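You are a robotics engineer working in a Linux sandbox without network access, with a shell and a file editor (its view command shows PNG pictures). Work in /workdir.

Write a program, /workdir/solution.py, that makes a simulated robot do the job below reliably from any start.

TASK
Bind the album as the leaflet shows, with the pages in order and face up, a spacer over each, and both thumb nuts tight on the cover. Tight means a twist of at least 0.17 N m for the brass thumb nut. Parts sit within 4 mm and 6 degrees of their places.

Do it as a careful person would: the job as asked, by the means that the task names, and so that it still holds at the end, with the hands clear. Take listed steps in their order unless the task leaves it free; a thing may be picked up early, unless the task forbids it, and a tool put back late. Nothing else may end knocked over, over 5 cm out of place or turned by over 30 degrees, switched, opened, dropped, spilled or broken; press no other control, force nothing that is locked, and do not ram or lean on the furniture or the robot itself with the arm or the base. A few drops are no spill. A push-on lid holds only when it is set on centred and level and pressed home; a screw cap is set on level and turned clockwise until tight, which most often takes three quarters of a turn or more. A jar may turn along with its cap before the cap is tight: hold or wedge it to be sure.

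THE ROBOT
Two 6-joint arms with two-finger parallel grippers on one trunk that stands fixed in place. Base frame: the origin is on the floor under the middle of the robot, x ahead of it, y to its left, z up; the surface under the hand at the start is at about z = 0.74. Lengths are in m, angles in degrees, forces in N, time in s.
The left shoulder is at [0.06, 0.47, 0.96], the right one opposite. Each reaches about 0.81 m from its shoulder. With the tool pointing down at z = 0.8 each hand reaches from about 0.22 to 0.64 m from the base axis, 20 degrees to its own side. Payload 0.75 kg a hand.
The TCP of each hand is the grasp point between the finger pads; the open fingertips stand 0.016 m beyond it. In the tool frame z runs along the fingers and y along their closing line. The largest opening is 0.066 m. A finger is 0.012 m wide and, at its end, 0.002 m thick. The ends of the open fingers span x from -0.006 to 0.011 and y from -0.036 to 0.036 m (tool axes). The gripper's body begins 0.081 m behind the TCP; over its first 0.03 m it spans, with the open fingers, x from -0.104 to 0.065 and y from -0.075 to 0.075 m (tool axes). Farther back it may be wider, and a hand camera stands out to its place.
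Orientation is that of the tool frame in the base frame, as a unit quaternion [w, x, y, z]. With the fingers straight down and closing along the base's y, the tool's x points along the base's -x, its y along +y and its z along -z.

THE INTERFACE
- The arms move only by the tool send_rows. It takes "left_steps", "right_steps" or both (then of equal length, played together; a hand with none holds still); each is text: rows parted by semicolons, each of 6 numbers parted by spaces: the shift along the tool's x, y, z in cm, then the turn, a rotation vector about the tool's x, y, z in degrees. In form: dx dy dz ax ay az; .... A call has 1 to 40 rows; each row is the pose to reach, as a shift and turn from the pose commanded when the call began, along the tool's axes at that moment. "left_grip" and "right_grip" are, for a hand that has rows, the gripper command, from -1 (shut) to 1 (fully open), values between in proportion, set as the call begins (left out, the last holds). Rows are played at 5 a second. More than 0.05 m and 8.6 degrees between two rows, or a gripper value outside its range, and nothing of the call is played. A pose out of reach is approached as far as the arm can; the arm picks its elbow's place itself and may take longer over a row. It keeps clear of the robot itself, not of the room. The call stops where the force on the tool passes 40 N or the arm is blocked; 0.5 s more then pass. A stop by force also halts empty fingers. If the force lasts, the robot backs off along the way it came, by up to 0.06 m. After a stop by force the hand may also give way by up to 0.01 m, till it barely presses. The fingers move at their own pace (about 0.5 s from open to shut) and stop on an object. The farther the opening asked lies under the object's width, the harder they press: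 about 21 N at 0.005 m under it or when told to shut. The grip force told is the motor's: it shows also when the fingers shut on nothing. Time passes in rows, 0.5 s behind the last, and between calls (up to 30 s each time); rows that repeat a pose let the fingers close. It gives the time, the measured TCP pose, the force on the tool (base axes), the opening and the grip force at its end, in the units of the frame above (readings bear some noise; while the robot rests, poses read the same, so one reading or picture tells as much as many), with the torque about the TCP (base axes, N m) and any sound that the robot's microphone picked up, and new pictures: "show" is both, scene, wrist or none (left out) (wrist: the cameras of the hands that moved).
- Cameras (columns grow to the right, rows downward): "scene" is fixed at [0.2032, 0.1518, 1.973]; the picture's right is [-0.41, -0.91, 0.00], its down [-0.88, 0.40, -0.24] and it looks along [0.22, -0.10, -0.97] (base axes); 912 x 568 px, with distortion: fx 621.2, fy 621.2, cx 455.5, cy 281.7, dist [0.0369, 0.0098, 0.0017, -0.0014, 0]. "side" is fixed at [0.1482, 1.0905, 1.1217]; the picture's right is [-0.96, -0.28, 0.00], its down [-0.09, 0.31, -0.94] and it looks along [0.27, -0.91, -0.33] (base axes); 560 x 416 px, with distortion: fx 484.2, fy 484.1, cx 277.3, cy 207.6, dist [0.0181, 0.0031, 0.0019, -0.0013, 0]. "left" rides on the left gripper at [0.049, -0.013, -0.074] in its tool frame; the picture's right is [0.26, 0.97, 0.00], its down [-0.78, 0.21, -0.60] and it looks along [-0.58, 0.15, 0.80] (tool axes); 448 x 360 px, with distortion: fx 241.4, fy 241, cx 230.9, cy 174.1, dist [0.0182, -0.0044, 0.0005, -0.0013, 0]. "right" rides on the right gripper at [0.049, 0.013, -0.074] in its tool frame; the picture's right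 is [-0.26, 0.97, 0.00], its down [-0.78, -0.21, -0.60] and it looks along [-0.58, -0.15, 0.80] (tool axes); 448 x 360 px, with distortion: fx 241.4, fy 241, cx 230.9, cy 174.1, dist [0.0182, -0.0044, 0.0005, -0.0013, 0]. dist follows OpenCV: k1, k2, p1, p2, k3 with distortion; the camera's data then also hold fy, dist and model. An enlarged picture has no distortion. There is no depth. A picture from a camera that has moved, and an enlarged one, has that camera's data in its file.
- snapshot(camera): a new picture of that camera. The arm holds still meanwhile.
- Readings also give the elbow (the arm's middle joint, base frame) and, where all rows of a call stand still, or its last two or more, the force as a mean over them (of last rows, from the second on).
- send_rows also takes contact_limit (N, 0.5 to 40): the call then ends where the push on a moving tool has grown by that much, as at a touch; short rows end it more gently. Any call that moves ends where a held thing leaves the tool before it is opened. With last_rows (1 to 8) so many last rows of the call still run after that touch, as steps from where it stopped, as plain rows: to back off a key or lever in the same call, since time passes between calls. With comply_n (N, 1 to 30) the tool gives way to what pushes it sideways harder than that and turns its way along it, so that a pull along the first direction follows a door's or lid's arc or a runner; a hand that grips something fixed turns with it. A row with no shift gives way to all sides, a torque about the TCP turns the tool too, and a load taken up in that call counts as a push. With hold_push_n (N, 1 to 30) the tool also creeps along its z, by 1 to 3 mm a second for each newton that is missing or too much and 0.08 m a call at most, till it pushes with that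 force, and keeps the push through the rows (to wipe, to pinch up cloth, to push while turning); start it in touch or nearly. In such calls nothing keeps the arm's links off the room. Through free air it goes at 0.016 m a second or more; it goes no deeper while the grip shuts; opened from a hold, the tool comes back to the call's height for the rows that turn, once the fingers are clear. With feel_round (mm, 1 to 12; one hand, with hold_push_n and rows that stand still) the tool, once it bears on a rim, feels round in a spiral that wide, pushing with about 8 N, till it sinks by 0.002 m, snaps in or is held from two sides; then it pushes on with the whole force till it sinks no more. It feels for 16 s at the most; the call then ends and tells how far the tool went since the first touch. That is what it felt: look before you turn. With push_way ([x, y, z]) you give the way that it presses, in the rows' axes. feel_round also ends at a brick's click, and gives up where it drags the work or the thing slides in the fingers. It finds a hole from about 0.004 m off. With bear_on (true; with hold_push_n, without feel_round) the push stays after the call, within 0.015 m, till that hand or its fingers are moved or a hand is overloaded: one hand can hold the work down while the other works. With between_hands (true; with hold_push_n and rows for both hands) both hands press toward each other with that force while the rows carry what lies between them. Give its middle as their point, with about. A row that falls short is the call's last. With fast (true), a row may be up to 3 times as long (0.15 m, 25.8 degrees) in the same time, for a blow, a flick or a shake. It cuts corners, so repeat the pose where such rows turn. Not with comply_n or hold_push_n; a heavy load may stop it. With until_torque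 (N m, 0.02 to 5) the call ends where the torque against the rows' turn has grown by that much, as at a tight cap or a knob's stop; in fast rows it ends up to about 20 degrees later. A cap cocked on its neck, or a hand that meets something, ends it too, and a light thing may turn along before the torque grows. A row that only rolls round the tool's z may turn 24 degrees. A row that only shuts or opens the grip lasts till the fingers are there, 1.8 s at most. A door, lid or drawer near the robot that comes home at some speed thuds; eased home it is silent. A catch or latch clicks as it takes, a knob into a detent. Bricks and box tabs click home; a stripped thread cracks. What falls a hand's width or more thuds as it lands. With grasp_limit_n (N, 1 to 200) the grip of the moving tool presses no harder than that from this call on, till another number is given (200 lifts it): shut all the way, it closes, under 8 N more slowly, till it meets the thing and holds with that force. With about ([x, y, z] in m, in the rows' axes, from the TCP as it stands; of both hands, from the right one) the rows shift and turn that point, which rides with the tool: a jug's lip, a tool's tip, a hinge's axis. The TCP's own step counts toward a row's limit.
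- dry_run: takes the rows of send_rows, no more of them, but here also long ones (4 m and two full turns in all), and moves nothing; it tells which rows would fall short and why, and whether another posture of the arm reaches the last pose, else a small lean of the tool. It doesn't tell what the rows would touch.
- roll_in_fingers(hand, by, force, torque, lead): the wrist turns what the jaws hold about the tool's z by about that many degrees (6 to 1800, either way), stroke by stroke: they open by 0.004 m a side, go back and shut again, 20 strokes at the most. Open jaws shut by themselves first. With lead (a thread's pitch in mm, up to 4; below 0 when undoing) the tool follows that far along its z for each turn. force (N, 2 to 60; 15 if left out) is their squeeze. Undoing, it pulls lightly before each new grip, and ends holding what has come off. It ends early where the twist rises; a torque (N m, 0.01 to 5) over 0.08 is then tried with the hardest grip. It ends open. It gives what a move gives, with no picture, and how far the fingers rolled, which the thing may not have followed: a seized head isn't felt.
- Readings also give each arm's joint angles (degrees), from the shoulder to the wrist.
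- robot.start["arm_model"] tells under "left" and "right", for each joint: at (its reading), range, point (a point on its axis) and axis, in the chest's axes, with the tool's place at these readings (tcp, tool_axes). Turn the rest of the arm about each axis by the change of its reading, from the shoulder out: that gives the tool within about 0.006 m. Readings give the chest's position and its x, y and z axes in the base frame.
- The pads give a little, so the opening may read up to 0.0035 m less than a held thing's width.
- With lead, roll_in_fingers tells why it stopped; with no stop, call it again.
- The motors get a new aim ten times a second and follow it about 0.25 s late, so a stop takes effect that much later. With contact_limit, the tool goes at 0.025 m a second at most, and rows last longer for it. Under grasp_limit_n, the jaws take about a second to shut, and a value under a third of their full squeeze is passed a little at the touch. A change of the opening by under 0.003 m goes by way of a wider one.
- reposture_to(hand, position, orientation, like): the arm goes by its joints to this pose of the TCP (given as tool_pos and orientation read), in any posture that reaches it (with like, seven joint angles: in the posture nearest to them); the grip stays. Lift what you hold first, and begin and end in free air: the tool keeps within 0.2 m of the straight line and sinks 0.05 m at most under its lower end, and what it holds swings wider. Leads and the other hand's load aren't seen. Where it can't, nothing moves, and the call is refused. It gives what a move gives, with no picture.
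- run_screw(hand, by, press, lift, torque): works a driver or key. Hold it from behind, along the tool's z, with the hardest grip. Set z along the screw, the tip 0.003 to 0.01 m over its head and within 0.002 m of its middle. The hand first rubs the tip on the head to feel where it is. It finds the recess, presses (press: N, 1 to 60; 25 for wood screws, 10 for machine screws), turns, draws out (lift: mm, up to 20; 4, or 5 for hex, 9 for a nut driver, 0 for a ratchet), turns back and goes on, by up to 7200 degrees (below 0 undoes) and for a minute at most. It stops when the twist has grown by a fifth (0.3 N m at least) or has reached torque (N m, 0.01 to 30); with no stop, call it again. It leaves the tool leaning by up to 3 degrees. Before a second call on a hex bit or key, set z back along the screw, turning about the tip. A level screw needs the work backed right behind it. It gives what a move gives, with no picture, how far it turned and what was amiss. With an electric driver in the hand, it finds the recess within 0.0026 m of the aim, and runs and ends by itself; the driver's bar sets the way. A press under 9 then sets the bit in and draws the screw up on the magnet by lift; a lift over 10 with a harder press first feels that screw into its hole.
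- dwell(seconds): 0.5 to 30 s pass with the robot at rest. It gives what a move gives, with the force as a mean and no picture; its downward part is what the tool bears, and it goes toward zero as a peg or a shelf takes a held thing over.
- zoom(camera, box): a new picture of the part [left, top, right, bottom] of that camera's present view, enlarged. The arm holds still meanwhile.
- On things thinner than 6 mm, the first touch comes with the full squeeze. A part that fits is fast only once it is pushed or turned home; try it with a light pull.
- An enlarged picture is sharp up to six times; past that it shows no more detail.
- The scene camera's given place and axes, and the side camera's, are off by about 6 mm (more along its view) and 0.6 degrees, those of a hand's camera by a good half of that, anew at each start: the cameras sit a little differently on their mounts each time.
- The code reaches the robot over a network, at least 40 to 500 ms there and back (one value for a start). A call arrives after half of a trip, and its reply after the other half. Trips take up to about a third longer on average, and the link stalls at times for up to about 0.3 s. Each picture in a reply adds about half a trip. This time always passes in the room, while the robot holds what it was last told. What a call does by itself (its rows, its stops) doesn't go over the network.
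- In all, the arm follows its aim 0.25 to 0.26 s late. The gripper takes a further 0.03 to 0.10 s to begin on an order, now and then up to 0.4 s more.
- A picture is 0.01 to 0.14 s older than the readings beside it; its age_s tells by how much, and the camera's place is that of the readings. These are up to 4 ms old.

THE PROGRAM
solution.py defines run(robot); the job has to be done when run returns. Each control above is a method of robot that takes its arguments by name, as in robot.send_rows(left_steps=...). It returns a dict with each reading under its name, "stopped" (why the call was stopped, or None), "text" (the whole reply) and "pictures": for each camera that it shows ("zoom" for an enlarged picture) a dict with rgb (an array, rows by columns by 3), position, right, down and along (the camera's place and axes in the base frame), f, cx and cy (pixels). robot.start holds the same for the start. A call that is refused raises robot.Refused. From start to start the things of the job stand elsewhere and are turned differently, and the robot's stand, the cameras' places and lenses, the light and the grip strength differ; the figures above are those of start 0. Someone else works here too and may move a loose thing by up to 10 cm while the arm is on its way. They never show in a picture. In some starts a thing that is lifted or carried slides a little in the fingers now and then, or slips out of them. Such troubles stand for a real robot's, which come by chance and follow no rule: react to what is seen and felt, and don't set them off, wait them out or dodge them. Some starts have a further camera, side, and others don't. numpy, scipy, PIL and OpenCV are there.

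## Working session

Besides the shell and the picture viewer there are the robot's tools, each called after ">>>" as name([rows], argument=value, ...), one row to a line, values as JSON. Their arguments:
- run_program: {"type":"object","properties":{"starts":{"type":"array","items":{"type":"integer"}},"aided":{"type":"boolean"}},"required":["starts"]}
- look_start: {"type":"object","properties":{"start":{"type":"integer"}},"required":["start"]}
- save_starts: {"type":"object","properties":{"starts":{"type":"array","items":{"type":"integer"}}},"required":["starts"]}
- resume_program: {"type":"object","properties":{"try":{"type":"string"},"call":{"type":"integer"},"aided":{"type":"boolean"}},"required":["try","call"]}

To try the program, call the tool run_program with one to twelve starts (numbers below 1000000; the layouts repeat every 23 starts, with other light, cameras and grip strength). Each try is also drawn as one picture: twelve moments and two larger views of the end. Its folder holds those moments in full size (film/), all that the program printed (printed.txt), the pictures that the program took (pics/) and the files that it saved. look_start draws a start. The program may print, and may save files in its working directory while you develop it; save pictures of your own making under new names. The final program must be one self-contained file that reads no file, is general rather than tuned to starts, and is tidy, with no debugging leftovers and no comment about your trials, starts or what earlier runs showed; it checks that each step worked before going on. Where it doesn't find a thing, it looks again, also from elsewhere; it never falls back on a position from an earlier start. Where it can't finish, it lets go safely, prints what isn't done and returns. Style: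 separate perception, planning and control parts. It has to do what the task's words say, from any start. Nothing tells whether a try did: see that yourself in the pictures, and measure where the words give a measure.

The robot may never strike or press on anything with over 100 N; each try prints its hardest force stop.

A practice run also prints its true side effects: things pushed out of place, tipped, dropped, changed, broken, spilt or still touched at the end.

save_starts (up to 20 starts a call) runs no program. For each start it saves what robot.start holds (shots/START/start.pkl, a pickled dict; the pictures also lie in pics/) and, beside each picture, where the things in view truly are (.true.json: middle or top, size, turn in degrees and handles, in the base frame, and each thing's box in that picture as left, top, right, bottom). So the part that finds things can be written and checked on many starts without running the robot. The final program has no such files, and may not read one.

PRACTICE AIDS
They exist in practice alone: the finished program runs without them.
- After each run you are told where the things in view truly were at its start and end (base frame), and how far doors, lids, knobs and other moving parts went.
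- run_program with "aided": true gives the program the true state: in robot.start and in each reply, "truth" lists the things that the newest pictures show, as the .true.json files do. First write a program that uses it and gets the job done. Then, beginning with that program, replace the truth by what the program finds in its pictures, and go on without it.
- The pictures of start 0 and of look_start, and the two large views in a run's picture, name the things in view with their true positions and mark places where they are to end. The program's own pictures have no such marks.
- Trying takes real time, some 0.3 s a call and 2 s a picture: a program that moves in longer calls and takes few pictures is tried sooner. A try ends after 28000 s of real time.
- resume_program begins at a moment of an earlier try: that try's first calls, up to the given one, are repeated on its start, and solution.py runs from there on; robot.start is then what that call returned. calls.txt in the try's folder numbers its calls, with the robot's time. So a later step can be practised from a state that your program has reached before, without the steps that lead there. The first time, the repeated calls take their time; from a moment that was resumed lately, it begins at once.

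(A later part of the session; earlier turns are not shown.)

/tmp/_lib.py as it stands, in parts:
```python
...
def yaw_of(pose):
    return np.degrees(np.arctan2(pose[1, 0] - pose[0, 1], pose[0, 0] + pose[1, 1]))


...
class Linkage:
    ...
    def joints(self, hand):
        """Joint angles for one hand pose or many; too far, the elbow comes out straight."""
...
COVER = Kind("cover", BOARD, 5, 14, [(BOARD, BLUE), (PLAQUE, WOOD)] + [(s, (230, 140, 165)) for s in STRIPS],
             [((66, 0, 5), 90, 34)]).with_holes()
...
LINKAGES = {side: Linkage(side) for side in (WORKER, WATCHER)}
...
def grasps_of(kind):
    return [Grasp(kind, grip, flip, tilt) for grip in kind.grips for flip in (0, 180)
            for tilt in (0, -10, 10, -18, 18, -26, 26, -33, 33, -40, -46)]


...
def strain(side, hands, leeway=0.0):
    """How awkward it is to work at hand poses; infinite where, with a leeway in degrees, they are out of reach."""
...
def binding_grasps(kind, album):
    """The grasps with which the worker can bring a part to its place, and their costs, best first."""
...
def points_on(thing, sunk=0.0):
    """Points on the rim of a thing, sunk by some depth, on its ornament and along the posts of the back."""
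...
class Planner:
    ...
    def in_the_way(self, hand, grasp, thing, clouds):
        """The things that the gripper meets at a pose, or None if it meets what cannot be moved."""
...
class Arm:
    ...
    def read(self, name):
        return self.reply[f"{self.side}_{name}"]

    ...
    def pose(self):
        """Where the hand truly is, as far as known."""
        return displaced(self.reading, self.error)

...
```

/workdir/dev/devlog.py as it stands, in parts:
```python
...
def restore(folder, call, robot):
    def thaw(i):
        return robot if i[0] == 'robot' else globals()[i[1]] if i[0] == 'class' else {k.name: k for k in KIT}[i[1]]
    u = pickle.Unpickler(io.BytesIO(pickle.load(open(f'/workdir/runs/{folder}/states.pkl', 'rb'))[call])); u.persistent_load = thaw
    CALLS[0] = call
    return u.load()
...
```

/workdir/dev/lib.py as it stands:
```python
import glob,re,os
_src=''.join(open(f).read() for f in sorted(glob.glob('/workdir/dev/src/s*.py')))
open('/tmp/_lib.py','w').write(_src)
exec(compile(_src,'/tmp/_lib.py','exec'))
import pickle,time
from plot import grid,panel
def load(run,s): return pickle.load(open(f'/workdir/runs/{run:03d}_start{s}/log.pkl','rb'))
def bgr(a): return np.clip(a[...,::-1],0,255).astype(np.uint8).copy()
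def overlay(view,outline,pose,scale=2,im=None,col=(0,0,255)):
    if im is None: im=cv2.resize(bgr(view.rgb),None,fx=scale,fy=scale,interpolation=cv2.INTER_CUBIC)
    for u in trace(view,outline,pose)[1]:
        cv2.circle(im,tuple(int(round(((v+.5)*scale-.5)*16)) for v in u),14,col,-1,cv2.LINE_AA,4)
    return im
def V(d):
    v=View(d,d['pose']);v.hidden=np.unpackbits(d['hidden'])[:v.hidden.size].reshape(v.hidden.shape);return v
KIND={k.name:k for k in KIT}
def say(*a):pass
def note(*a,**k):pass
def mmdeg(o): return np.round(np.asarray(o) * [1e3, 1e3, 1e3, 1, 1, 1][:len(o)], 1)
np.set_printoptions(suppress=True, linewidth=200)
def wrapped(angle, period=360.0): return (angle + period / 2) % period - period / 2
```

```bash
cd /workdir/dev; cat > i1.py <<'E'
from lib import *
exec(open('/workdir/dev/devlog.py').read())
import sys
class R: start={}; Refused=Exception
bench,steps=restore('048_start131',383,None)
P=bench.planner
for t in P.standing: print(t.kind.name,np.round(t.middle,3),round(yaw_of(t.pose)),t.top)
cov=[t for t in P.things if t.kind is COVER][0]
clouds={o:points_on(o) for o in P.standing}
for side in LINKAGES:
  for g in grasps_of(COVER):
    hand=cov.pose@g.reach
    s=strain(side,hand[None],4)[0]
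    if s<np.inf:
        w=P.in_the_way(hand,g,cov,clouds)
        print(side,g.tilt,np.round(LINKAGES[side].joints(hand)),round(s,1),None if w is None else [o.kind.name for o in w])
print([(round(c,1),g.tilt) for c,g in binding_grasps(COVER,P.site)])
print(P.table.near)
E
python i1.py; grep -n "move" ../runs/048_start131/say.txt | grep -v look; sed -n 1,201p src/s3_find.py
```

```text
cover [ 0.316 -0.294  0.74 ] -90 0.005
nut [0.375 0.184 0.74 ] 0 0.012
nut [0.279 0.056 0.74 ] 0 0.012
back [ 0.433 -0.297  0.74 ] -92 0.060000000000000005
right 0 [ 33.  20. 131.   0.  30. 123.] 1.1 ['back']
right -10 [ 39.  23. 126. -12.  39. 139.] 1.3 ['back']
right 10 [ 27.  18. 135.  22.  24.  97.] 1.7 ['back']
right -18 [ 43.  26. 121. -18.  47. 147.] 1.4 ['back']
right 18 [ 22.  19. 137.  45.  24.  70.] 1.9 ['back']
right -26 [ 46.  30. 117. -22.  55. 152.] 1.5 ['back']
right 26 [ 16.  20. 139.  64.  28.  47.] 2.2 ['back']
right -33 [ 48.  33. 112. -24.  62. 155.] 1.7 ['back']
right -40 [ 50.  37. 108. -26.  70. 157.] 1.8 ['back']
right -46 [ 52.  41. 104. -27.  76. 159.] 1.9 ['back']
right 0 [ 34.  20. 130.   0.  30. -56.] 0.8 ['back']
right -10 [ 28.  18. 134.  22.  24. -82.] 1.6 ['back']
right 10 [ 40.  23. 125. -12.  39. -41.] 0.8 ['back']
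right -18 [  23.   19.  137.   45.   24. -108.] 2.1 ['back']
right 18 [ 43.  26. 120. -18.  47. -33.] 0.8 ['back']
right -26 [  17.   20.  139.   64.   28. -132.] 2.6 ['back']
right 26 [ 46.  30. 116. -22.  55. -28.] 0.7 ['back']
right 33 [ 49.  34. 111. -24.  63. -25.] 0.7 ['back']
[(np.float64(1.6), 0), (np.float64(1.9), 0), (np.float64(3.2), 10), (np.float64(3.5), -10), (np.float64(3.5), -10), (np.float64(3.6), 10)]
0.23800000000000004
7:[7] move spacer right tilt 0  [ 0.509 -0.33 ] -> (array([ 0.508, -0.466]), -90)
14:[18] move back right tilt -40  [0.5   0.063] -> (array([ 0.448, -0.23 ]), -90)
23:[30] move green page right tilt 0  [ 0.36  -0.099] -> (array([ 0.647, -0.307]), -120)
31:[41] move orange page left tilt 10  [0.357 0.31 ] -> (array([ 0.26 , -0.066]), 0)
37:[50] move orange page right tilt 0  [ 0.322 -0.059] -> None
55:[79] move spacer right tilt 0  [ 0.504 -0.469] -> None
70:[101] move green page right tilt 0  [ 0.617 -0.371] -> None
84:[122] move spacer right tilt 0  [ 0.583 -0.2  ] -> None
102:[152] move purple page left tilt -10  [0.504 0.454] -> (array([ 0.26 , -0.066]), 0)
108:[161] move purple page right tilt 0  [ 0.321 -0.06 ] -> None
123:[187] move spacer right tilt 10  [0.361 0.067] -> None
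145:[221] move yellow page left tilt 0  [0.311 0.516] -> (array([0.407, 0.053]), -120)
151:[230] move yellow page right tilt 0  [ 0.366 -0.001] -> None
168:[260] move spacer right tilt 33 rough [ 0.647 -0.095] -> (array([ 0.403, -0.466]), -90)
174:[270] move spacer right tilt 0  [ 0.398 -0.466] -> None
200:[308] move pink page left tilt 0  [0.528 0.281] -> (array([ 0.394, -0.028]), -165)
206:[317] move pink page right tilt 0  [ 0.321 -0.041] -> None
227:[350] move spacer left tilt 0  [0.478 0.168] -> (array([ 0.328, -0.026]), -30)
233:[359] move spacer right tilt 0  [ 0.322 -0.02 ] -> None


# =============================================================================
# Perception: finding parts
# =============================================================================

class Thing:
    """A part and where it lies."""

    def __init__(self, kind, pose, score=1.0):
        self.kind, self.pose, self.score = kind, pose, score
        self.top = kind.thickness
        self.held = self.fallen = False

    @property
    def middle(self):
        return carry(self.pose, self.kind.middle)

    @property
    def footprint(self):
        return carry(self.pose, np.c_[self.kind.body, 0 * self.kind.body[:, 0]])[:, :2]


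def features(rgb):
    """Brightness and two colour differences, on a log scale that is 0 for the mat."""
    r, g, b = np.moveaxis(np.log((np.asarray(rgb, np.float32) + 20) / (np.float32(MAT) + 20)), -1, 0)
    return np.stack([(r + g + b) / 3, 1.6 * (r - g), 1.1 * (b - g)])


def template(kind, paint, yaw, pitch):
    """A part from above with a rim of mat, and the mask of both."""
    half = int((kind.radius + 8 * MM) / pitch) + 1
    fine = 3
    size = (2 * half + 1) * fine
    image, mask = np.full((size, size, 3), MAT, np.uint8), np.zeros((size, size), np.uint8)
    axes = turn(z=yaw)[:2, :2]

    def corners(polygon):
        return [np.round(((polygon - kind.middle[:2]) @ axes.T / pitch * fine + size // 2) * 8).astype(np.int32)]

    for polygon, colour in paint:
        cv2.fillPoly(image, corners(polygon * MM), colour, cv2.LINE_AA, 3)
    cv2.fillPoly(mask, corners(kind.body), 255, shift=3)
    cv2.polylines(mask, corners(kind.body), True, 255, int(14 * MM / pitch * fine), shift=3)
    image, mask = (cv2.resize(a, None, fx=1 / fine, fy=1 / fine, interpolation=cv2.INTER_AREA) for a in (image, mask))
    return features(cv2.GaussianBlur(image, (0, 0), 0.5)), mask.astype(np.float32) / 255


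def colour_matcher(picture, seen, shape):
    """Rates templates by how their colours, with mat all round, go with a picture's."""
    spectra = rfft2(np.r_[picture, [(picture ** 2).sum(0), seen]].astype(np.float32), shape)

    def rate(model, mask):
        own = rfft2(np.r_[model * mask, [(model ** 2).sum(0) * mask, mask]], shape).conj()
        sums = irfft2(np.r_[spectra * own[4], own[:4] * spectra[4], [(spectra[:3] * own[:3]).sum(0)]], shape)
        area = np.maximum(sums[4], 1.0)
        spread = np.maximum(sums[3] - (sums[:3] ** 2).sum(0) / area, 0) + 0.01 * area
        own_spread = np.maximum(sums[8] - (sums[5:8] ** 2).sum(0) / area, 0) + 0.01 * area
        match = (sums[9] - (sums[:3] * sums[5:8]).sum(0) / area) / np.sqrt(spread * own_spread)
        match -= 0.12 * length(np.moveaxis(sums[:3] - sums[5:8], 0, -1) * [0.5, 1, 1]) / area
        return match * np.minimum(1, area / mask.sum() / 0.6)

    return rate


def edge_field(picture):
    """The doubled direction of the edge at each pixel, as two planes, with a length of 1 where it is distinct."""
    down, across = np.gradient(picture, axis=(1, 2))
    field = ((across + 1j * down) ** 2).sum(0)
    return np.stack([field.real, field.imag]) / (abs(field) + 0.004)


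def edge_matcher(picture, seen, shape):
    """Rates templates by their edges and mean colour, whatever lies round them."""
    inner = cv2.erode(seen.astype(np.float32), np.ones((3, 3)))
    spectra = rfft2(np.r_[edge_field(picture), picture, [inner]].astype(np.float32) * inner, shape)

    def rate(model, mask):
        field = edge_field(model)
        edges = np.hypot(*field)
        body = (mask > 0.5) * (abs(model).max(0) > 0.2) * (1 - edges)
        own = rfft2(np.r_[field, model * body, [body, edges]].astype(np.float32), shape).conj()
        sums = irfft2(np.r_[spectra[2:5] * own[5] - own[2:5] * spectra[5], own[5:] * spectra[5],
                            [(spectra[:2] * own[:2]).sum(0)]], shape)
        colour = length(np.moveaxis(sums[:3], 0, -1) * [0.5, 1, 1]) / np.maximum(sums[3], 1.0)
        return sums[5] / np.maximum(sums[4], 0.6 * edges.sum()) - 0.5 * colour

    return rate


def search(view, kind, centre, half, yaws=None, count=1, z=TABLE, matcher=colour_matcher):
    """The best matches of a kind whose middle lies in a box round a centre, best first."""
    pitch = min(4 * MM, kind.radius / 8, np.ptp(kind.body, axis=0).min() / 8)
    if yaws is None:
        yaws = np.arange(0, max(kind.period, 1), 7.5)
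    border = int((kind.radius + 8 * MM) / pitch) + 1
    image, seen, corner = view.from_above(centre, np.asarray(half) + border * pitch, pitch, z + kind.thickness)
    rows, columns = (n - 2 * border for n in seen.shape)
    rate = matcher(features(image) * seen, seen, [cv2.getOptimalDFTSize(n) for n in seen.shape])
    best, best_yaw = np.full((rows, columns), -1.0), np.zeros((rows, columns))
    for yaw, paint in itertools.product(yaws, kind.paints):
        match = rate(*template(kind, paint, yaw, pitch))[:rows, :columns]
        best_yaw[match > best] = yaw
        best = np.maximum(best, match)
    found = []
    for _ in range(count):
        row, column = np.unravel_index(best.argmax(), best.shape)
        middle = corner + pitch * (np.array([column, row]) + border)
        found.append(Thing(kind, flat(*middle, best_yaw[row, column], z) @ shift(*-kind.middle), best[row, column]))
        body = (found[-1].footprint - corner) / pitch - border
        cv2.fillPoly(best, [np.round(body).astype(np.int32)], -1.0)
    return found


def overlap(first, second):
    """The share of the smaller of two footprints that the other covers."""
    hulls = [cv2.convexHull(thing.footprint.astype(np.float32) / MM) for thing in (first, second)]
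    return cv2.intersectConvexConvex(*hulls)[0] / min(map(cv2.contourArea, hulls))


class Table:
    """The mat's extent and the leaflet's stand, from a picture of the whole table."""

    PITCH, DEPTH, WIDTH = 4 * MM, 0.66, 1.26

    def __init__(self, view):
        image, seen, corner = view.from_above((0.55, 0.0), (0.45, 0.85), self.PITCH, TABLE)
        look = features(image)
        xs, ys = (corner[i] + self.PITCH * np.arange(seen.shape[1 - i]) for i in (0, 1))
        inner = np.outer(abs(ys) < 0.45, abs(xs - 0.52) < 0.18) & seen
        dim = inner & (look[0] < np.percentile(look[0][inner], 60))
        look -= np.median(look[:, dim], axis=1)[:, None, None]
        grey = seen & (np.hypot(look[1], look[2]) < 0.25)
        mat = grey & (look[0] < 0.6)

        def rim(band, axis):
            return (mat & band).sum(axis) < 0.1 * (seen & band).sum(axis) - 0.5

        self.near = xs[rim((abs(ys) < 0.45)[:, None], 0) & (xs < 0.45)].max(initial=0.19)
        sides = rim((xs > self.near + 0.02) & (xs < self.near + self.DEPTH - 0.02), 1)
        right, left = ys[sides & (ys < -0.35)].max(initial=-1), ys[sides & (ys > 0.35)].min(initial=1)
        middle = np.mean([y for y, found in ((right + self.WIDTH / 2, right > -1), (left - self.WIDTH / 2, left < 1))
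                          if found] or [0])
        self.right, self.left = max(right, middle - self.WIDTH / 2), min(left, middle + self.WIDTH / 2)
        far_half = np.outer((ys > self.right + 0.02) & (ys < self.left - 0.02),
                            (xs > self.near + 0.25) & (xs < self.near + self.DEPTH - 0.03))
        white = (far_half & grey & (look[0] > 0.7)).astype(np.uint8)
        blob = max(cv2.findContours(white, cv2.RETR_EXTERNAL, cv2.CHAIN_APPROX_SIMPLE)[0], key=cv2.contourArea)
        filled = cv2.drawContours(0 * white, [blob], 0, 1, cv2.FILLED)
        sheet = cv2.findNonZero(cv2.morphologyEx(filled, cv2.MORPH_OPEN, np.ones((3, 3))))
        self.leaflet = cv2.convexHull(sheet)[:, 0] * self.PITCH + corner

    def holds(self, points, margin=0.0):
        x, y = points[..., 0], points[..., 1]
        return ((x > self.near + margin) & (x < self.near + self.DEPTH - margin)
                & (y > self.right + margin) & (y < self.left - margin))


def shows_holes(view, thing):
    """Whether a thing is darker at both holes than beside them."""
    spots = np.array([[[0, y + along, 0] for along in (0, -8, 8)] for y in POSTS]) * MM + thing.top * UP
    nudges = np.array([[x, y, 0] for x in range(-2, 3) for y in range(-6, 7)])[:, None, None] * MM
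    level = sample(np.log(view.rgb.mean(2) + 20), view.project(carry(thing.pose, spots + nudges)))
    return (level[..., 1:].min(2) - level[..., 0]).min(1).max() > 0.17


def survey(view, table, wanted, known, ghosts=(), region=None):
    """Looks for parts all over the table or in a region, except where known things or proven ghosts lie."""
    centre, half = region or ((table.near + 0.29, (table.left + table.right) / 2), (0.31, table.WIDTH / 2))
    candidates = [thing for kind in dict.fromkeys(wanted)
                  for thing in search(view, kind, centre, half, count=KIT.count(kind) * 3 + 1)]
    wanted, found = list(wanted), []
    for thing in sorted(candidates, key=lambda thing: -thing.score - 2 * thing.kind.radius):
        if (thing.kind in wanted and thing.score > 0.5 and distance_to(table.leaflet, thing.middle) > 0
                and table.holds(thing.middle, -0.015 if thing.kind in (NUT, SPACER) else 0.005)
                and (thing.kind is not SPACER or shows_holes(view, thing))
                and all(overlap(thing, other) < 0.5 for other in found + known)
                and sum(ghost.kind is thing.kind and overlap(thing, ghost) > 0.6 for ghost in ghosts) < 2):
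            thing.pose = fit_outline(view, thing.kind.outline, thing.pose, LYING, (2, 1.5, 1))[0]
            wanted.remove(thing.kind)
            found.append(thing)
    return found


LYING = (4 * MM, 4 * MM, 0.3 * MM, 0.2, 0.2, 4.0)
UNSURE = (4 * MM, 4 * MM, 3 * MM, 2.0, 2.0, 4.0)
PROPPED = (8 * MM, 8 * MM, 8 * MM, 6.0, 6.0, 5.0)


def camera_mount(view, opening):
    """Where a hand's camera truly sits, from a view, in the hand's frame, of its fingers."""
    outline = finger_outline(opening)
    _, pixels, normals = trace(view, outline, np.eye(4))
    dark = cv2.GaussianBlur(np.minimum(view.rgb.max(2), 110), (0, 0), 2)
    points = outline.rows[:, :3]
    steps = np.arange(-12, 12.1, 0.75) * MM
    shifts = np.array(list(itertools.product(steps, steps, steps[::4])))
    pixels = view.project(points + shifts[:, None])
    contrast = abs(sample(dark, pixels + 3 * normals) - sample(dark, pixels - 3 * normals)).sum(1)
    fingers, share = fit_outline(view, outline, shift(*shifts[contrast.argmax()]), [3 * MM] * 3 + [0.15] * 3)
    return inverse(fingers) @ view.pose, share
```

```bash
cd /workdir; for s in 127 128 134; do echo == $s; grep -B7 -A5 TROUBLE runs/048_start$s/say.txt | cut -c1-200; done; cat dev/simplan.py
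```

```text
== 127
[47] closed 0.0307 22.6 off [-0.   1.8 -0.2  0.1  0.  -0.1]
[49] placed 0.0305 [ 2.1  1.5  1.  -0.1 -0.2  0.2]
[51] move orange page right tilt 0  [ 0.369 -0.077] -> None
[54] look right orange page grid True quality 1.75 moved [ 3.2 12.5  0.4 -0.1  0.1  1. ] err [-3.3 -3.  -2.6  3.5]
[55] look right orange page grid True quality 1.70 moved [ 2.9  1.6  0.   0.1 -0.1 -0.1] err [-3.1 -2.7 -2.6  3.8]
[57] grasp off [-0.3  0.6  0.7 -0.   0.1  0. ]
[58] closed 0.0 17.1 off [-0.3  0.3 -0.5  0.   0.1 -0.1]
[58] TROUBLE threading the orange page the fingers missed the orange page 
[64] map album 0.92 [-2.   1.8  0.   0.   0.  -0. ]
[64] map 13 of 13 []
[64] move orange page right tilt 0  [ 0.424 -0.04 ] -> None
[66] look right orange page grid True quality 1.78 moved [-1.5 -1.3  0.3 -0.   0.1 -0.1] err [-3.8 -3.2 -2.7  2.7]
[67] look right orange page grid True quality 1.78 moved [ 0.  -0.   0.2 -0.  -0.  -0.1] err [-3.1 -3.  -2.5  3. ]
--
[430] held nut share 0.72 [ 0.7 -1.3  2.   0.   0.   0. ]
[430] cover share 0.57 [ 0.6 -0.5 -0.   0.  -0.  -0.1]
[430] nut rel [ 0.89 -0.17 80.27  0.06 -0.06  0.19]
[431]   settle [[-0.13, 1.23, 1.27]]
[432]   settle [[0.04, 0.43, 0.37]]
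[433] plunged [-1.5  3.6 69.9  0.3 -0.1 -0.1]
[434] held nut share 0.24 [-0.4 -0.3 -1.5 -0.  -0.  -0. ]
[434] TROUBLE fastening a nut the nut is not in the hand as it should be 
[437] placed 0.0216 [ 0.1 -0.  -1.6 -0.   0.2  0.2]
[442] map album 0.86 [ 1.6 -2.8  0.1  0.   0.  -1.3]
[442] map 2 of 2 []
[442] move nut right tilt 0  [ 0.489 -0.371] -> None
[443] look right nut grid True quality 1.80 moved [ 1.4 -0.7 -0.  -0.  -0.   0. ] err [-0.6 -3.9 -0.4  3.8]
== 128
[158] sight green page share 0.98 0.88 rel [-0.1 -0.6 18.2  0.2 -0.  -0.1] surprise [ 1.   0.3  0.1  0.  -0.  -0. ] album [-0.1  0.3  0.4 -0.1]
[162] sight green page share 0.94 0.87 rel [-0.7 -0.6 16.7  0.  -0.  -0.6] surprise [-0.7 -0.6  0.7  0.  -0.  -0.6] album [-0.1 -0.2 -0.2  0.1]
[162] CHECKPOINT threading the spacer
[166] map album 0.85 [-0.9  0.5  0.   0.   0.  -0.8]
[166] map 10 of 10 [('spacer', np.float64(0.6))]
[166] move spacer left tilt -18 rough [0.224 0.009] -> (array([ 0.282, -0.052]), 15)
[168] look left spacer grid True quality 1.02 moved [5.1 2.9 0.  0.  0.  2.9] err [ 0.1  0.  -0.3  0.7]
[168] TROUBLE threading the spacer the spacer is not where it was 
[173] map album 0.85 [-0.9  0.5  0.   0.   0.  -0.7]
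[173] map 10 of 10 [('spacer', np.float64(0.6))]
[173] move spacer left tilt -26 rough [0.224 0.009] -> (array([ 0.297, -0.132]), 15)
[174] look left spacer grid True quality 0.84 moved [-28.8  29.   -0.   -0.    0.  132.1] err [-0.1 -0.2  0.2  0.6]
[174] TROUBLE threading the spacer the spacer is not where it was 
[178] map album 0.85 [-0.9  0.5  0.   0.   0.  -0.8]
[178] map 9 of 10 []
[178] move spacer right tilt 18  [ 0.573 -0.11 ] -> (array([ 0.297, -0.112]), -30)
[180] look right spacer grid True quality 1.88 moved [10.6 -5.5  0.2  0.   0.   0.4] err [-0.3  2.8 -1.3  0.8]
[180] move spacer right tilt 18 rough [ 0.583 -0.115] -> (array([ 0.297, -0.132]), -30)
== 134
[214]   settle [[0.34, 1.08, 0.25], [0.29, 1.21, 0.02]]
[215]   settle [[-0.66, -0.48, -0.5], [-0.75, -0.23, -0.36]]
[216]   settle [[1.34, -0.53, 0.33], [1.39, -0.67, 0.22]]
[217]   settle [[0.84, -0.1, -0.47], [0.93, -0.38, -0.45]]
[218]   settle [[0.67, 0.98, -0.2], [0.68, 0.96, -0.05]]
[219]   settle [[-1.33, 0.4, 1.34], [-1.36, 0.49, 1.36]]
[221] sight purple page share 0.41 0.67 rel [-23.  -12.7  65.9  -0.6   0.5  -0.3] surprise [-21.7 -12.9  -4.4  -0.6   0.5  -0.3] album [0.4 0.  0.  0.3]
[222] TROUBLE threading the purple page the purple page is not in the hand as it should be 
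[227] placed 0.0259 [-1.5 -1.6  2.5 -0.1  0.1  0.1]
[233] map album 0.62 [-3.2  0.4  0.   0.   0.  -0.3]
[233] map 9 of 9 []
[235] post True [-2.8  0.9 -2.  -1.1] [-1.   0.1 -0.2  0.1  0.2 -0.4]
[236] sight purple page share 0.64 0.78 rel [17.2  4.  30.5 -1.9  9.6 -2.3] surprise [17.2  4.   3.5 -1.9  9.6 -2.3] album [ 0.4 -0.2  0.3  0.1]
# planner only, on the true layouts
from lib import *
import lib,sys
from layouts import things as tr
from a21 import kind_of,truth_pose
def table_of(s):
    st=pickle.load(open(f'../shots/{s}/start.pkl','rb'))
    v=View(st['pictures']['scene']);v.pose=pose_from_grid(v)
    image, seen, corner = v.from_above((0.55, 0.0), (0.45, 0.85), 0.004, TABLE)
    xs, ys = (corner[i] + .004 * np.arange(seen.shape[1 - i]) for i in (0, 1))
    # paint the rim over the arms
    look=features(image);look-=np.median(look[:,abs(ys)<.6][:,:,(xs>.5)&(xs<.65)],axis=(1,2))[:,None,None]
    wood=((look[0]>.6)&(look[2]<-.15))[abs(ys)<.45].mean(0);near=xs[(wood>.5)&(xs<.36)].max(initial=.19)
    class W:
        def from_above(self,*a):
            im=image.copy();im[:,(xs<=near)&(xs>near-.02)]=WOOD;return im,seen,corner
    return Table(W())
def simulate(s,seed=None):
    tb=table_of(s);P=Planner(tb);rng=np.random.default_rng(seed)
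    P.things=[Thing(kind_of(t['name']),truth_pose(t)) for t in tr(s) if 'leaf' not in t['name']]
    if seed is not None:
        for t in P.things:
            for _ in range(50 if rng.random()<.4 else 0):
                a=rng.uniform(0,7);d=rng.uniform(.03,.1);m=t.middle
                p=shift(m[0]+d*np.cos(a),m[1]+d*np.sin(a),TABLE)@turn(z=yaw_of(t.pose)+rng.uniform(-25,25))@shift(*-t.kind.middle);n=Thing(t.kind,p)
                if tb.holds(n.footprint).all() and min(gaps_to(o,t.kind,p[None])[0] for o in [tb.leaflet]+[o.footprint for o in P.things if o is not t])>.01 and min(length(n.middle[:2]-l.shoulder[:2]) for l in LINKAGES.values())<.66: t.pose=p;break
    out=[];t0=time.time();hops=0
    try:
        for k in KIT:
            if not any(t.kind is k for t in P.things): out.append('(no %s)'%k.name);continue
            for i in range(12):
                m=P.next_move(k);g=m.grasp
                if m.pose is None: P.things.remove(m.thing);out.append(f'+{g.tilt or ""}');break
                site=P.is_site(m);hops+=1
                P.route(m.side,m.thing.pose@g.hold,m.pose@g.hold,carry(inverse(g.hold),np.c_[k.body,0*k.body[:,0]]))
                m.thing.pose=shift(*rng.normal(0,.004,2))@m.pose;out.append(f'{m.thing.kind.name[:3]}:{m.side[0]}{g.tilt or ""}'+('!%d'%(g.width/MM) if g.rough else ''))
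                if site: P.album=m.thing;P.things.remove(m.thing);out.append('|');break
            else: raise Trouble('loop')
    except Trouble as e: out.append('TROUBLE '+str(e))
    print(s,np.round([tb.near,tb.leaflet[:,0].min()],2),None if P.album is None else (*np.round(P.album.pose[:2,3],2).tolist(),round(yaw_of(P.album.pose))),'%ds'%(time.time()-t0),hops,' '.join(out),flush=True)
    return P
if __name__=='__main__':
    a=[x for x in sys.argv[1:] if not x.startswith('s')];seed=[int(x[1:]) for x in sys.argv[1:] if x.startswith('s')]
    for s in (map(int,a) if a else range(23)): simulate(s,seed[0]*100+s if seed else None)
```

```bash
cd /workdir; cat dev/src/s7_bind.py dev/src/s8_nuts.py
```

```text
# =============================================================================
# Control: binding
# =============================================================================

class Watch:
    """The watcher at its post, which tells where a part is on or over the posts."""

    def __init__(self, bench):
        self.bench, self.arm = bench, bench.arms[WATCHER]
        self.watched = self.album = self.between = self.wide = self.fix = self.post = None

    def take_post(self):
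        """Brings the camera to the posts, unless it is there, and finds them."""
        if self.watched is not self.bench.album:
            self.watched, self.between, self.post = self.bench.album, None, None
            self.album = shift(*self.bench.drift(WATCHER) - self.bench.drift(WORKER)) @ self.watched.pose
        for _ in range(3):
            hand = watch_pose(self.album)[0]
            miss = offset(hand, self.arm.pose)
            if self.post is self.arm.command and length(miss[:3]) < 0.015 and length(miss[3:]) < 3:
                break
            self.bench.travel(self.arm, hand, grip=WIDEST, show="wrist")
            self.wide = self.arm.take_bearings()
            self.post = self.arm.command
            self.fix = self.wide.pose @ inverse(View(self.arm.reply["pictures"][WATCHER]).pose)
            before = self.album  # DEV
            self.find_album(self.wide, 20 * MM)
            say("post", self.wide.levelled, mmdeg(self.arm.error)[2:], mmdeg(offset(before, self.album)))  # DEV
            note("post", view=self.wide, album=self.album, count=self.bench.count)  # DEV

    def find_album(self, view, reach):
        """Measures the album and passes its pose on to the worker."""
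        pose, share = track_album(view, self.album, self.bench.count, reach)
        self.share = share  # DEV
        if share < 0.45:
            note("lost", view=view, album=self.album, count=self.bench.count)  # DEV
            self.post = None
            raise Trouble("the album is not where it was")
        self.album = pose
        if self.between is None:
            self.between = self.bench.album.pose[:2, 3] - pose[:2, 3]
        self.bench.album.pose = flat(*pose[:2, 3] + self.between, yaw_of(pose))

    def shift_album(self, by):
        """Corrects where the worker takes the album to be."""
        self.between += by
        self.bench.album.pose = shift(*by) @ self.bench.album.pose

    def close_up(self):
        corners = self.wide.project(carry(self.album, [[-0.016, 0, 0], [0.14, 0, POST_TOP + 0.01]]))
        middle, half = corners.mean(0), (np.ptp(corners[:, 1]) / 2 + 5) * np.array([1.245, 1])
        box = [int(value) for value in np.r_[middle - half, middle + half].clip(0, np.tile(self.wide.size, 2))]
        view = View(self.bench.robot.zoom(camera=WATCHER, box=box)["pictures"]["zoom"])
        self.wide.pose = view.pose = self.fix @ view.pose
        view.levelled = self.wide.levelled
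        return view

    def locate(self, kind, guess, reach, held=False, touched=False):
        """The pose of a part in the album's frame, and the share of its outline that fits."""
        view = self.close_up()
        before = self.album  # DEV
        pose, share = sight_part(view, kind, self.album @ guess, reach, held, touched)
        view.blocks.append(block(kind, pose, 1))
        note("sight", view=view, kind=kind.name, part=pose, before=before, guess=guess, count=self.bench.count, reading=self.bench.arms[WORKER].reading, held=held, blocks=view.blocks)  # DEV
        self.find_album(view, 3 * MM)
        say("sight", kind.name, "share %.2f %.2f" % (share, self.share), "rel", np.round(offset(np.eye(4), inverse(self.album) @ pose) * [1e3, 1e3, 1e3, 1, 1, 1], 1), "surprise", mmdeg(offset(guess, inverse(self.album) @ pose)), "album", mmdeg(offset(before, self.album))[[0, 1, 2, 5]])  # DEV
        return inverse(self.album) @ pose, share


class Binder:
    """Threads pages, spacers and the cover on the posts."""

    HOVER, PLUNGE, PAST_THREAD = 2.5 * MM, 8 * MM, 61 * MM
    HOLES = np.array([[0, y * MM, 0] for y in POSTS])

    def __init__(self, bench):
        self.bench, self.arm = bench, bench.arms[WORKER]
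        self.watch = Watch(bench)
        self.hold = self.offered = None
        self.touched = False

    @property
    def album(self):
        return self.bench.album.pose

    @property
    def top(self):
        return level_of(self.bench.count)

    @property
    def held(self):
        """The held part's pose in the album's frame."""
        return inverse(self.album) @ self.arm.pose @ inverse(self.hold)

    def hand_for(self, pose):
        return self.album @ pose @ self.hold

    def assume(self, pose):
        self.hold = inverse(self.album @ pose) @ self.arm.pose

    def measure(self, kind, reach):
        """Has the watcher tell where the held part is."""
        pose, share = self.watch.locate(kind, self.held, reach, True, self.touched)
        if share < 0.5:
            raise Trouble(f"the {kind.name} is not in the hand as it should be")
        self.assume(pose)
        return pose

    def offer(self, kind):
        """Brings a part over the posts and into the watcher's sight."""
        self.hold = self.bench.fetch(kind)
        self.offered, self.touched = self.bench.move.thing, False
        options = {"show": "wrist"} if kind is SPACER else {}
        self.bench.carry_to(self.hand_for(shift(z=POST_TOP + 0.014)), **options)
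        if options:
            self.arm.take_bearings()
        self.watch.take_post()
        expected = self.held
        pose = self.measure(kind, 10 * MM)
        self.watch.shift_album(-0.7 * offset(self.album @ expected, self.album @ pose)[:2])
        self.assume(pose)

    def hover(self):
        self.arm.settle(self.hand_for(shift(z=POST_TOP + 6 * MM)), 0.8)

    def snag(self, kind, height):
        """Where the higher hole lies from its post, unless both holes are down on their posts to about a height."""
        miss = carry(self.measure(kind, 4 * MM), self.HOLES) - self.HOLES
        if miss[:, 2].max() > height + 3.4 * MM or length(miss[:, :2]).max() > 3 * MM:
            return miss[miss[:, 2].argmax(), :2]
        return None

    def enter(self, kind, aside):
        """Lines the holes up over the posts and sinks the part; tells whether both holes have followed."""
        start = shift(*aside, POST_TOP + self.HOVER)
        end = raised(start, -self.PLUNGE)
        self.arm.line_up(self.hand_for(start), carry(self.album @ start, self.HOLES), 0.42 * MM)
        self.touched = True
        self.arm.sink(self.hand_for(start), self.hand_for(end), 0.002)
        return self.snag(kind, end[2, 3]) is None

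    def pass_step(self, kind):
        """Sinks the part past the step under the threads, easing it sideways off that; tells whether it has passed."""
        self.arm.sink(self.arm.pose, self.hand_for(shift(z=self.PAST_THREAD)), 0.002)
        for sweep in (1.5, 3.5, 5, 6.5, 8):
            snag = self.snag(kind, self.PAST_THREAD)
            if snag is None:
                return True
            say("SWEEP", np.round(snag * 1e3, 1))  # DEV
            self.arm.move(self.hand_for(shift(*-sweep * MM * unit(snag), self.PAST_THREAD)), step=0.002)
        return self.snag(kind, self.PAST_THREAD) is None

    def thread(self, kind):
        """Gets both holes onto the posts, or leaves the part clear of them."""
        try:
            for aside in ((0, 0), (0, 0), (-0.8, 0), (0.8, 0), (0, 0.7), (0, -0.7), (-1.5, 0), (1.5, 0)):
                self.hover()
                self.measure(kind, 3 * MM)
                if self.enter(kind, np.array(aside) * MM) and self.pass_step(kind):
                    return
            raise Trouble(f"the {kind.name} does not go on the posts")
        except Trouble:
            self.hover()
            raise

    def lower(self, kind):
        """Slides the threaded part down, lets go of it there and rises."""
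        with contextlib.suppress(Trouble):
            if self.top < self.PAST_THREAD - 0.015:
                self.arm.sink(self.arm.pose, self.hand_for(shift(z=self.top + 2 * MM)), 0.008)
                self.measure(kind, 4 * MM)
            self.arm.sink(self.arm.pose, self.hand_for(shift(z=self.top - 0.5 * MM)))
        self.bench.let_go()
        self.arm.move(raised(self.arm.pose, TABLE + OVER_POSTS - self.arm.pose[2, 3]))

    def is_seated(self, kind):
        """Whether the part lies on the stack with the posts through its holes."""
        seat = shift(z=self.top)
        for _ in range(2):
            with contextlib.suppress(Trouble):
                self.watch.take_post()
                pose, share = self.watch.locate(kind, seat, 3 * MM)
                if share > 0.6 and length(carry(pose, self.HOLES) - carry(seat, self.HOLES)).max() < 3.2 * MM:
                    return True
        return False

    def add(self, kind):
        """Puts the next part on the stack, unless an earlier attempt has left it there."""
        if not (self.offered and self.is_seated(kind)):
            self.offered = None
            self.offer(kind)
            self.thread(kind)
            self.lower(kind)
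            if not self.is_seated(kind):
                self.offered.pose, self.bench.lost = self.album @ shift(z=self.top), (self.offered, WORKER)
                raise Trouble(f"the {kind.name} does not lie on the stack")
        self.bench.use_up(self.offered)
        self.bench.count, self.offered = self.bench.count + 1, None
        self.bench.album.top = self.top


class Fastener:
    """Runs the thumb nuts down the posts and tightens them, guided by the worker's own camera."""

    CLOSE_UP = [90, 30, 370, 255]
    HOVER, PLUNGE, HIGH = 2.5 * MM, 8 * MM, 46 * MM
    STARTED, SEATED, PITCH = POST_TOP - 4 * MM, level_of(len(STACK)), 0.8 * MM
    OPEN, STROKE = 50 * MM, 150
    PRESS, SNUG, TIGHT = 12.0, 0.12, 0.24
    GRIP = Grasp(NUT, ((0, 0, 5.3 * MM), 90, 24 * MM), 180, 0).hold

    def __init__(self, bench):
        self.bench, self.arm = bench, bench.arms[WORKER]
        self.hold = None
        self.play = np.eye(4)
        self.begun = set()

    def post(self, y):
        """The frame at the foot of a post."""
        return self.bench.album.pose @ shift(y=y * MM) @ self.play

    def find_cover(self, view, anew=False):
        """Takes the album's pose from that of its cover."""
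        lift = shift(z=self.SEATED - COVER.thickness)
        pose, share = sight_cover(view, self.bench.album.pose @ lift, anew)
        say("cover share %.2f" % share, mmdeg(offset(self.bench.album.pose @ lift, pose)))  # DEV
        note("cover", view=view, pose=pose, guess=self.bench.album.pose @ lift)  # DEV
        if share < 0.45:
            raise Trouble("the album is not where it was")
        self.bench.album.pose = flat(*pose[:2, 3], yaw_of(pose), pose[2, 3] - lift[2, 3])

    def come_over(self, y):
        """Takes the hand high over a post, with its camera over the cover, and finds the album."""
        self.bench.park(WATCHER)
        self.play = np.eye(4)
        hover = self.post(y) @ shift(z=POST_TOP + self.HIGH) @ self.hold
        if self.bench.move:
            self.bench.carry_to(hover, show="wrist")
        else:
            self.bench.travel(self.arm, hover, grip=self.OPEN, show="wrist")
        self.find_cover(self.arm.take_bearings(), anew=True)

    def measure(self, y, with_post=False):
        """Finds the held nut and the album in a close-up; gives the nut's pose at the post."""
        view = self.arm.view(self.CLOSE_UP)
        nut, share = sight_nut(view, self.arm.pose @ inverse(self.hold), 4 * MM, 1.5 * MM)
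        say("held nut share %.2f" % share, mmdeg(offset(self.arm.pose @ inverse(self.hold), nut)))  # DEV
        note("nut", view=view, pose=nut)  # DEV
        if share < 0.4:
            raise Trouble("the nut is not in the hand as it should be")
        self.hold = inverse(nut) @ self.arm.pose
        view.hide(carry(nut, [[*corner, z] for corner in 1.08 * NUT.body for z in (0, NUT.thickness)]))
        self.find_cover(view)
        if with_post:
            foot = self.bench.album.pose @ shift(y=y * MM)
            pose, share = sight_post(view, foot)
            say("post share %.2f" % share, np.round(place_of(inverse(foot) @ pose) * 1e3, 2))  # DEV
            if share < 0.5:
                raise Trouble("the post is not where it should be")
            self.play = shift(*place_of(inverse(foot) @ pose)[:2])
        say("nut rel", np.round(offset(np.eye(4), inverse(self.post(y)) @ nut) * [1e3, 1e3, 1e3, 1, 1, 1], 2))  # DEV
        return inverse(self.post(y)) @ nut

    def start_nut(self, y):
        """Sets a nut on a post and gives it its first turn."""
        hold = self.bench.fetch(NUT)
        thing = self.bench.move.thing
        self.hold = turn(z=-np.degrees(np.arctan2(hold[1, 0], hold[0, 0]))) @ hold
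        self.come_over(y)
        self.arm.settle(self.post(y) @ shift(z=POST_TOP + self.HIGH) @ self.hold, 0.8)
        self.measure(y, with_post=True)
        for dx, dy in ((0, 0), (0, 0), (0.9, 0), (-0.9, 0), (0, 0.9), (0, -0.9)):
            self.arm.settle(self.post(y) @ shift(z=POST_TOP + 6 * MM) @ self.hold, 0.8)
            self.measure(y)
            nut = self.post(y) @ shift(dx * MM, dy * MM, POST_TOP + self.HOVER)
            self.arm.line_up(nut @ self.hold, place_of(nut)[None], 0.45 * MM)
            self.arm.sink(nut @ self.hold, raised(nut, -self.PLUNGE) @ self.hold, 0.002)
            say("plunged", mmdeg(offset(self.post(y), self.arm.pose @ inverse(self.hold))))  # DEV
            place = place_of(self.measure(y))
            if place[2] < (POST_TOP + self.STARTED) / 2 and length(place[:2]) < 2 * MM:
                break
        else:
            raise Trouble("the nut does not go on its post")
        self.begun.add(y)
        self.bench.use_up(thing)
        try:
            self.stroke(self.STROKE, 23, self.SNUG, 0.7 * self.PRESS)
        finally:
            self.bench.let_go()

    def stroke(self, end, step, torque, press):
        """Turns the gripped nut while pressing the album to the table; tells whether the torque rose."""
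        z0 = self.arm.pose[2, 3]  # DEV
        self.arm.bear_down(press)
        force = self.arm.read("force")  # DEV
        start = self.arm.q[5]  # DEV
        z1 = self.arm.pose[2, 3]  # DEV
        stopped = self.arm.roll(end, step, until_torque=torque)
        say("stroke", torque, stopped, "%.0f" % (self.arm.q[5] - start), force, self.arm.read("opening"), self.arm.read("moment"), "z %.1f %.1f %.1f" % ((z0 - TABLE) / MM, (z1 - z0) / MM, (self.arm.pose[2, 3] - z0) / MM), self.arm.read("force")[2])  # DEV
        if not stopped:
            self.arm.bear_down(0.0)
        return stopped and self.arm.read("opening") > 18 * MM

    def find_nut(self, y):
        """Goes with open fingers to the nut on a post; gives its pose, or None if it is not there."""
        self.hold = self.GRIP
        self.come_over(y)
        guess = self.post(y) @ shift(z=(self.STARTED + self.SEATED) / 2)
        self.arm.settle(raised(guess, 0.018) @ self.GRIP, 0.8)
        view = self.arm.view(self.CLOSE_UP)
        nut, share = sight_nut(view, guess, 4 * MM, 2 * MM)
        say("find nut share %.2f" % share, mmdeg(offset(self.post(y), nut)))  # DEV
        note("nut", view=view, pose=nut)  # DEV
        return nut if share > 0.5 else None

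    def take_hold(self, nut):
        """Turns the open hand back, centres it on a nut and grips; gives the nut's pose."""
        self.arm.roll(-self.STROKE, 23, grip=self.OPEN, show="wrist")
        for _ in range(3):
            view = self.arm.view()
            seen, share = sight_nut(view, nut, 5 * MM, 0.5 * MM)
            say("regrip share %.2f" % share, mmdeg(offset(nut, seen))[:3])  # DEV
            note("nut", view=view, pose=seen)  # DEV
            if share < 0.6:
                raise Trouble("the nut is not on its post")
            self.bench.album.pose = shift(*offset(nut, seen)[:2]) @ self.bench.album.pose
            nut = flat(*seen[:2, 3], np.degrees(np.arctan2(*self.arm.pose[1::-1, 0])), nut[2, 3])
            miss = offset(nut @ self.GRIP, self.arm.pose)
            say("  miss", mmdeg(miss))  # DEV
            if length(miss[:2]) < 1.1 * MM and abs(miss[2]) < 1.2 * MM and length(miss[3:]) < 1.3:
                break
            self.arm.settle(nut @ self.GRIP, 0.6, show="wrist")
        self.arm.move(self.arm.pose, grip=32 * MM)
        self.arm.set_grip(0.0)
        say("gripped", self.arm.read("opening"))  # DEV
        if not 18 * MM < self.arm.read("opening") < 26 * MM:
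            raise Trouble("the fingers missed the nut")
        return nut

    def drive(self, nut, snug=False):
        """Runs a nut down in quick strokes until it is snug, then slowly until it is tight."""
        seat = self.bench.album.pose[2, 3] + self.SEATED
        for _ in range(16):
            nut = self.take_hold(nut)
            start, height = self.arm.q[5], self.arm.pose[2, 3]
            if snug:
                stopped = self.stroke(start + 64, 4, self.TIGHT, self.PRESS)
            else:
                stopped = self.stroke(self.STROKE, 23, self.SNUG, self.PRESS)
            advance = self.arm.q[5] - start
            hand = self.arm.pose
            self.arm.move(hand, hand, raised(hand, height - hand[2, 3]), grip=self.OPEN)
            if snug and stopped:
                return
            snug = stopped
            nut = raised(nut, -np.clip(advance / 360 * self.PITCH, 0, max(nut[2, 3] - seat, 0)))
        raise Trouble("the nut does not get tight")

    def fasten(self, y):
        """Puts a nut on a post, unless it is there, and makes it tight."""
        nut = self.find_nut(y) if y in self.begun else None
        if nut is None:
            if y in self.begun:
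                self.begun.remove(y)
                self.bench.loose.append(NUT)
            self.start_nut(y)
            nut = self.post(y) @ shift(z=self.STARTED - self.PITCH / 2)
        self.drive(nut)

    def check(self, y):
        """Sees that a nut sits on the cover and tries it again, as the stack may have settled under the other."""
        nut = self.find_nut(y)
        if nut is None or (inverse(self.post(y)) @ nut)[2, 3] > self.SEATED + 2.5 * MM:
            raise Trouble("the nut does not sit on the cover")
        self.drive(self.post(y) @ shift(z=self.SEATED), snug=True)
```

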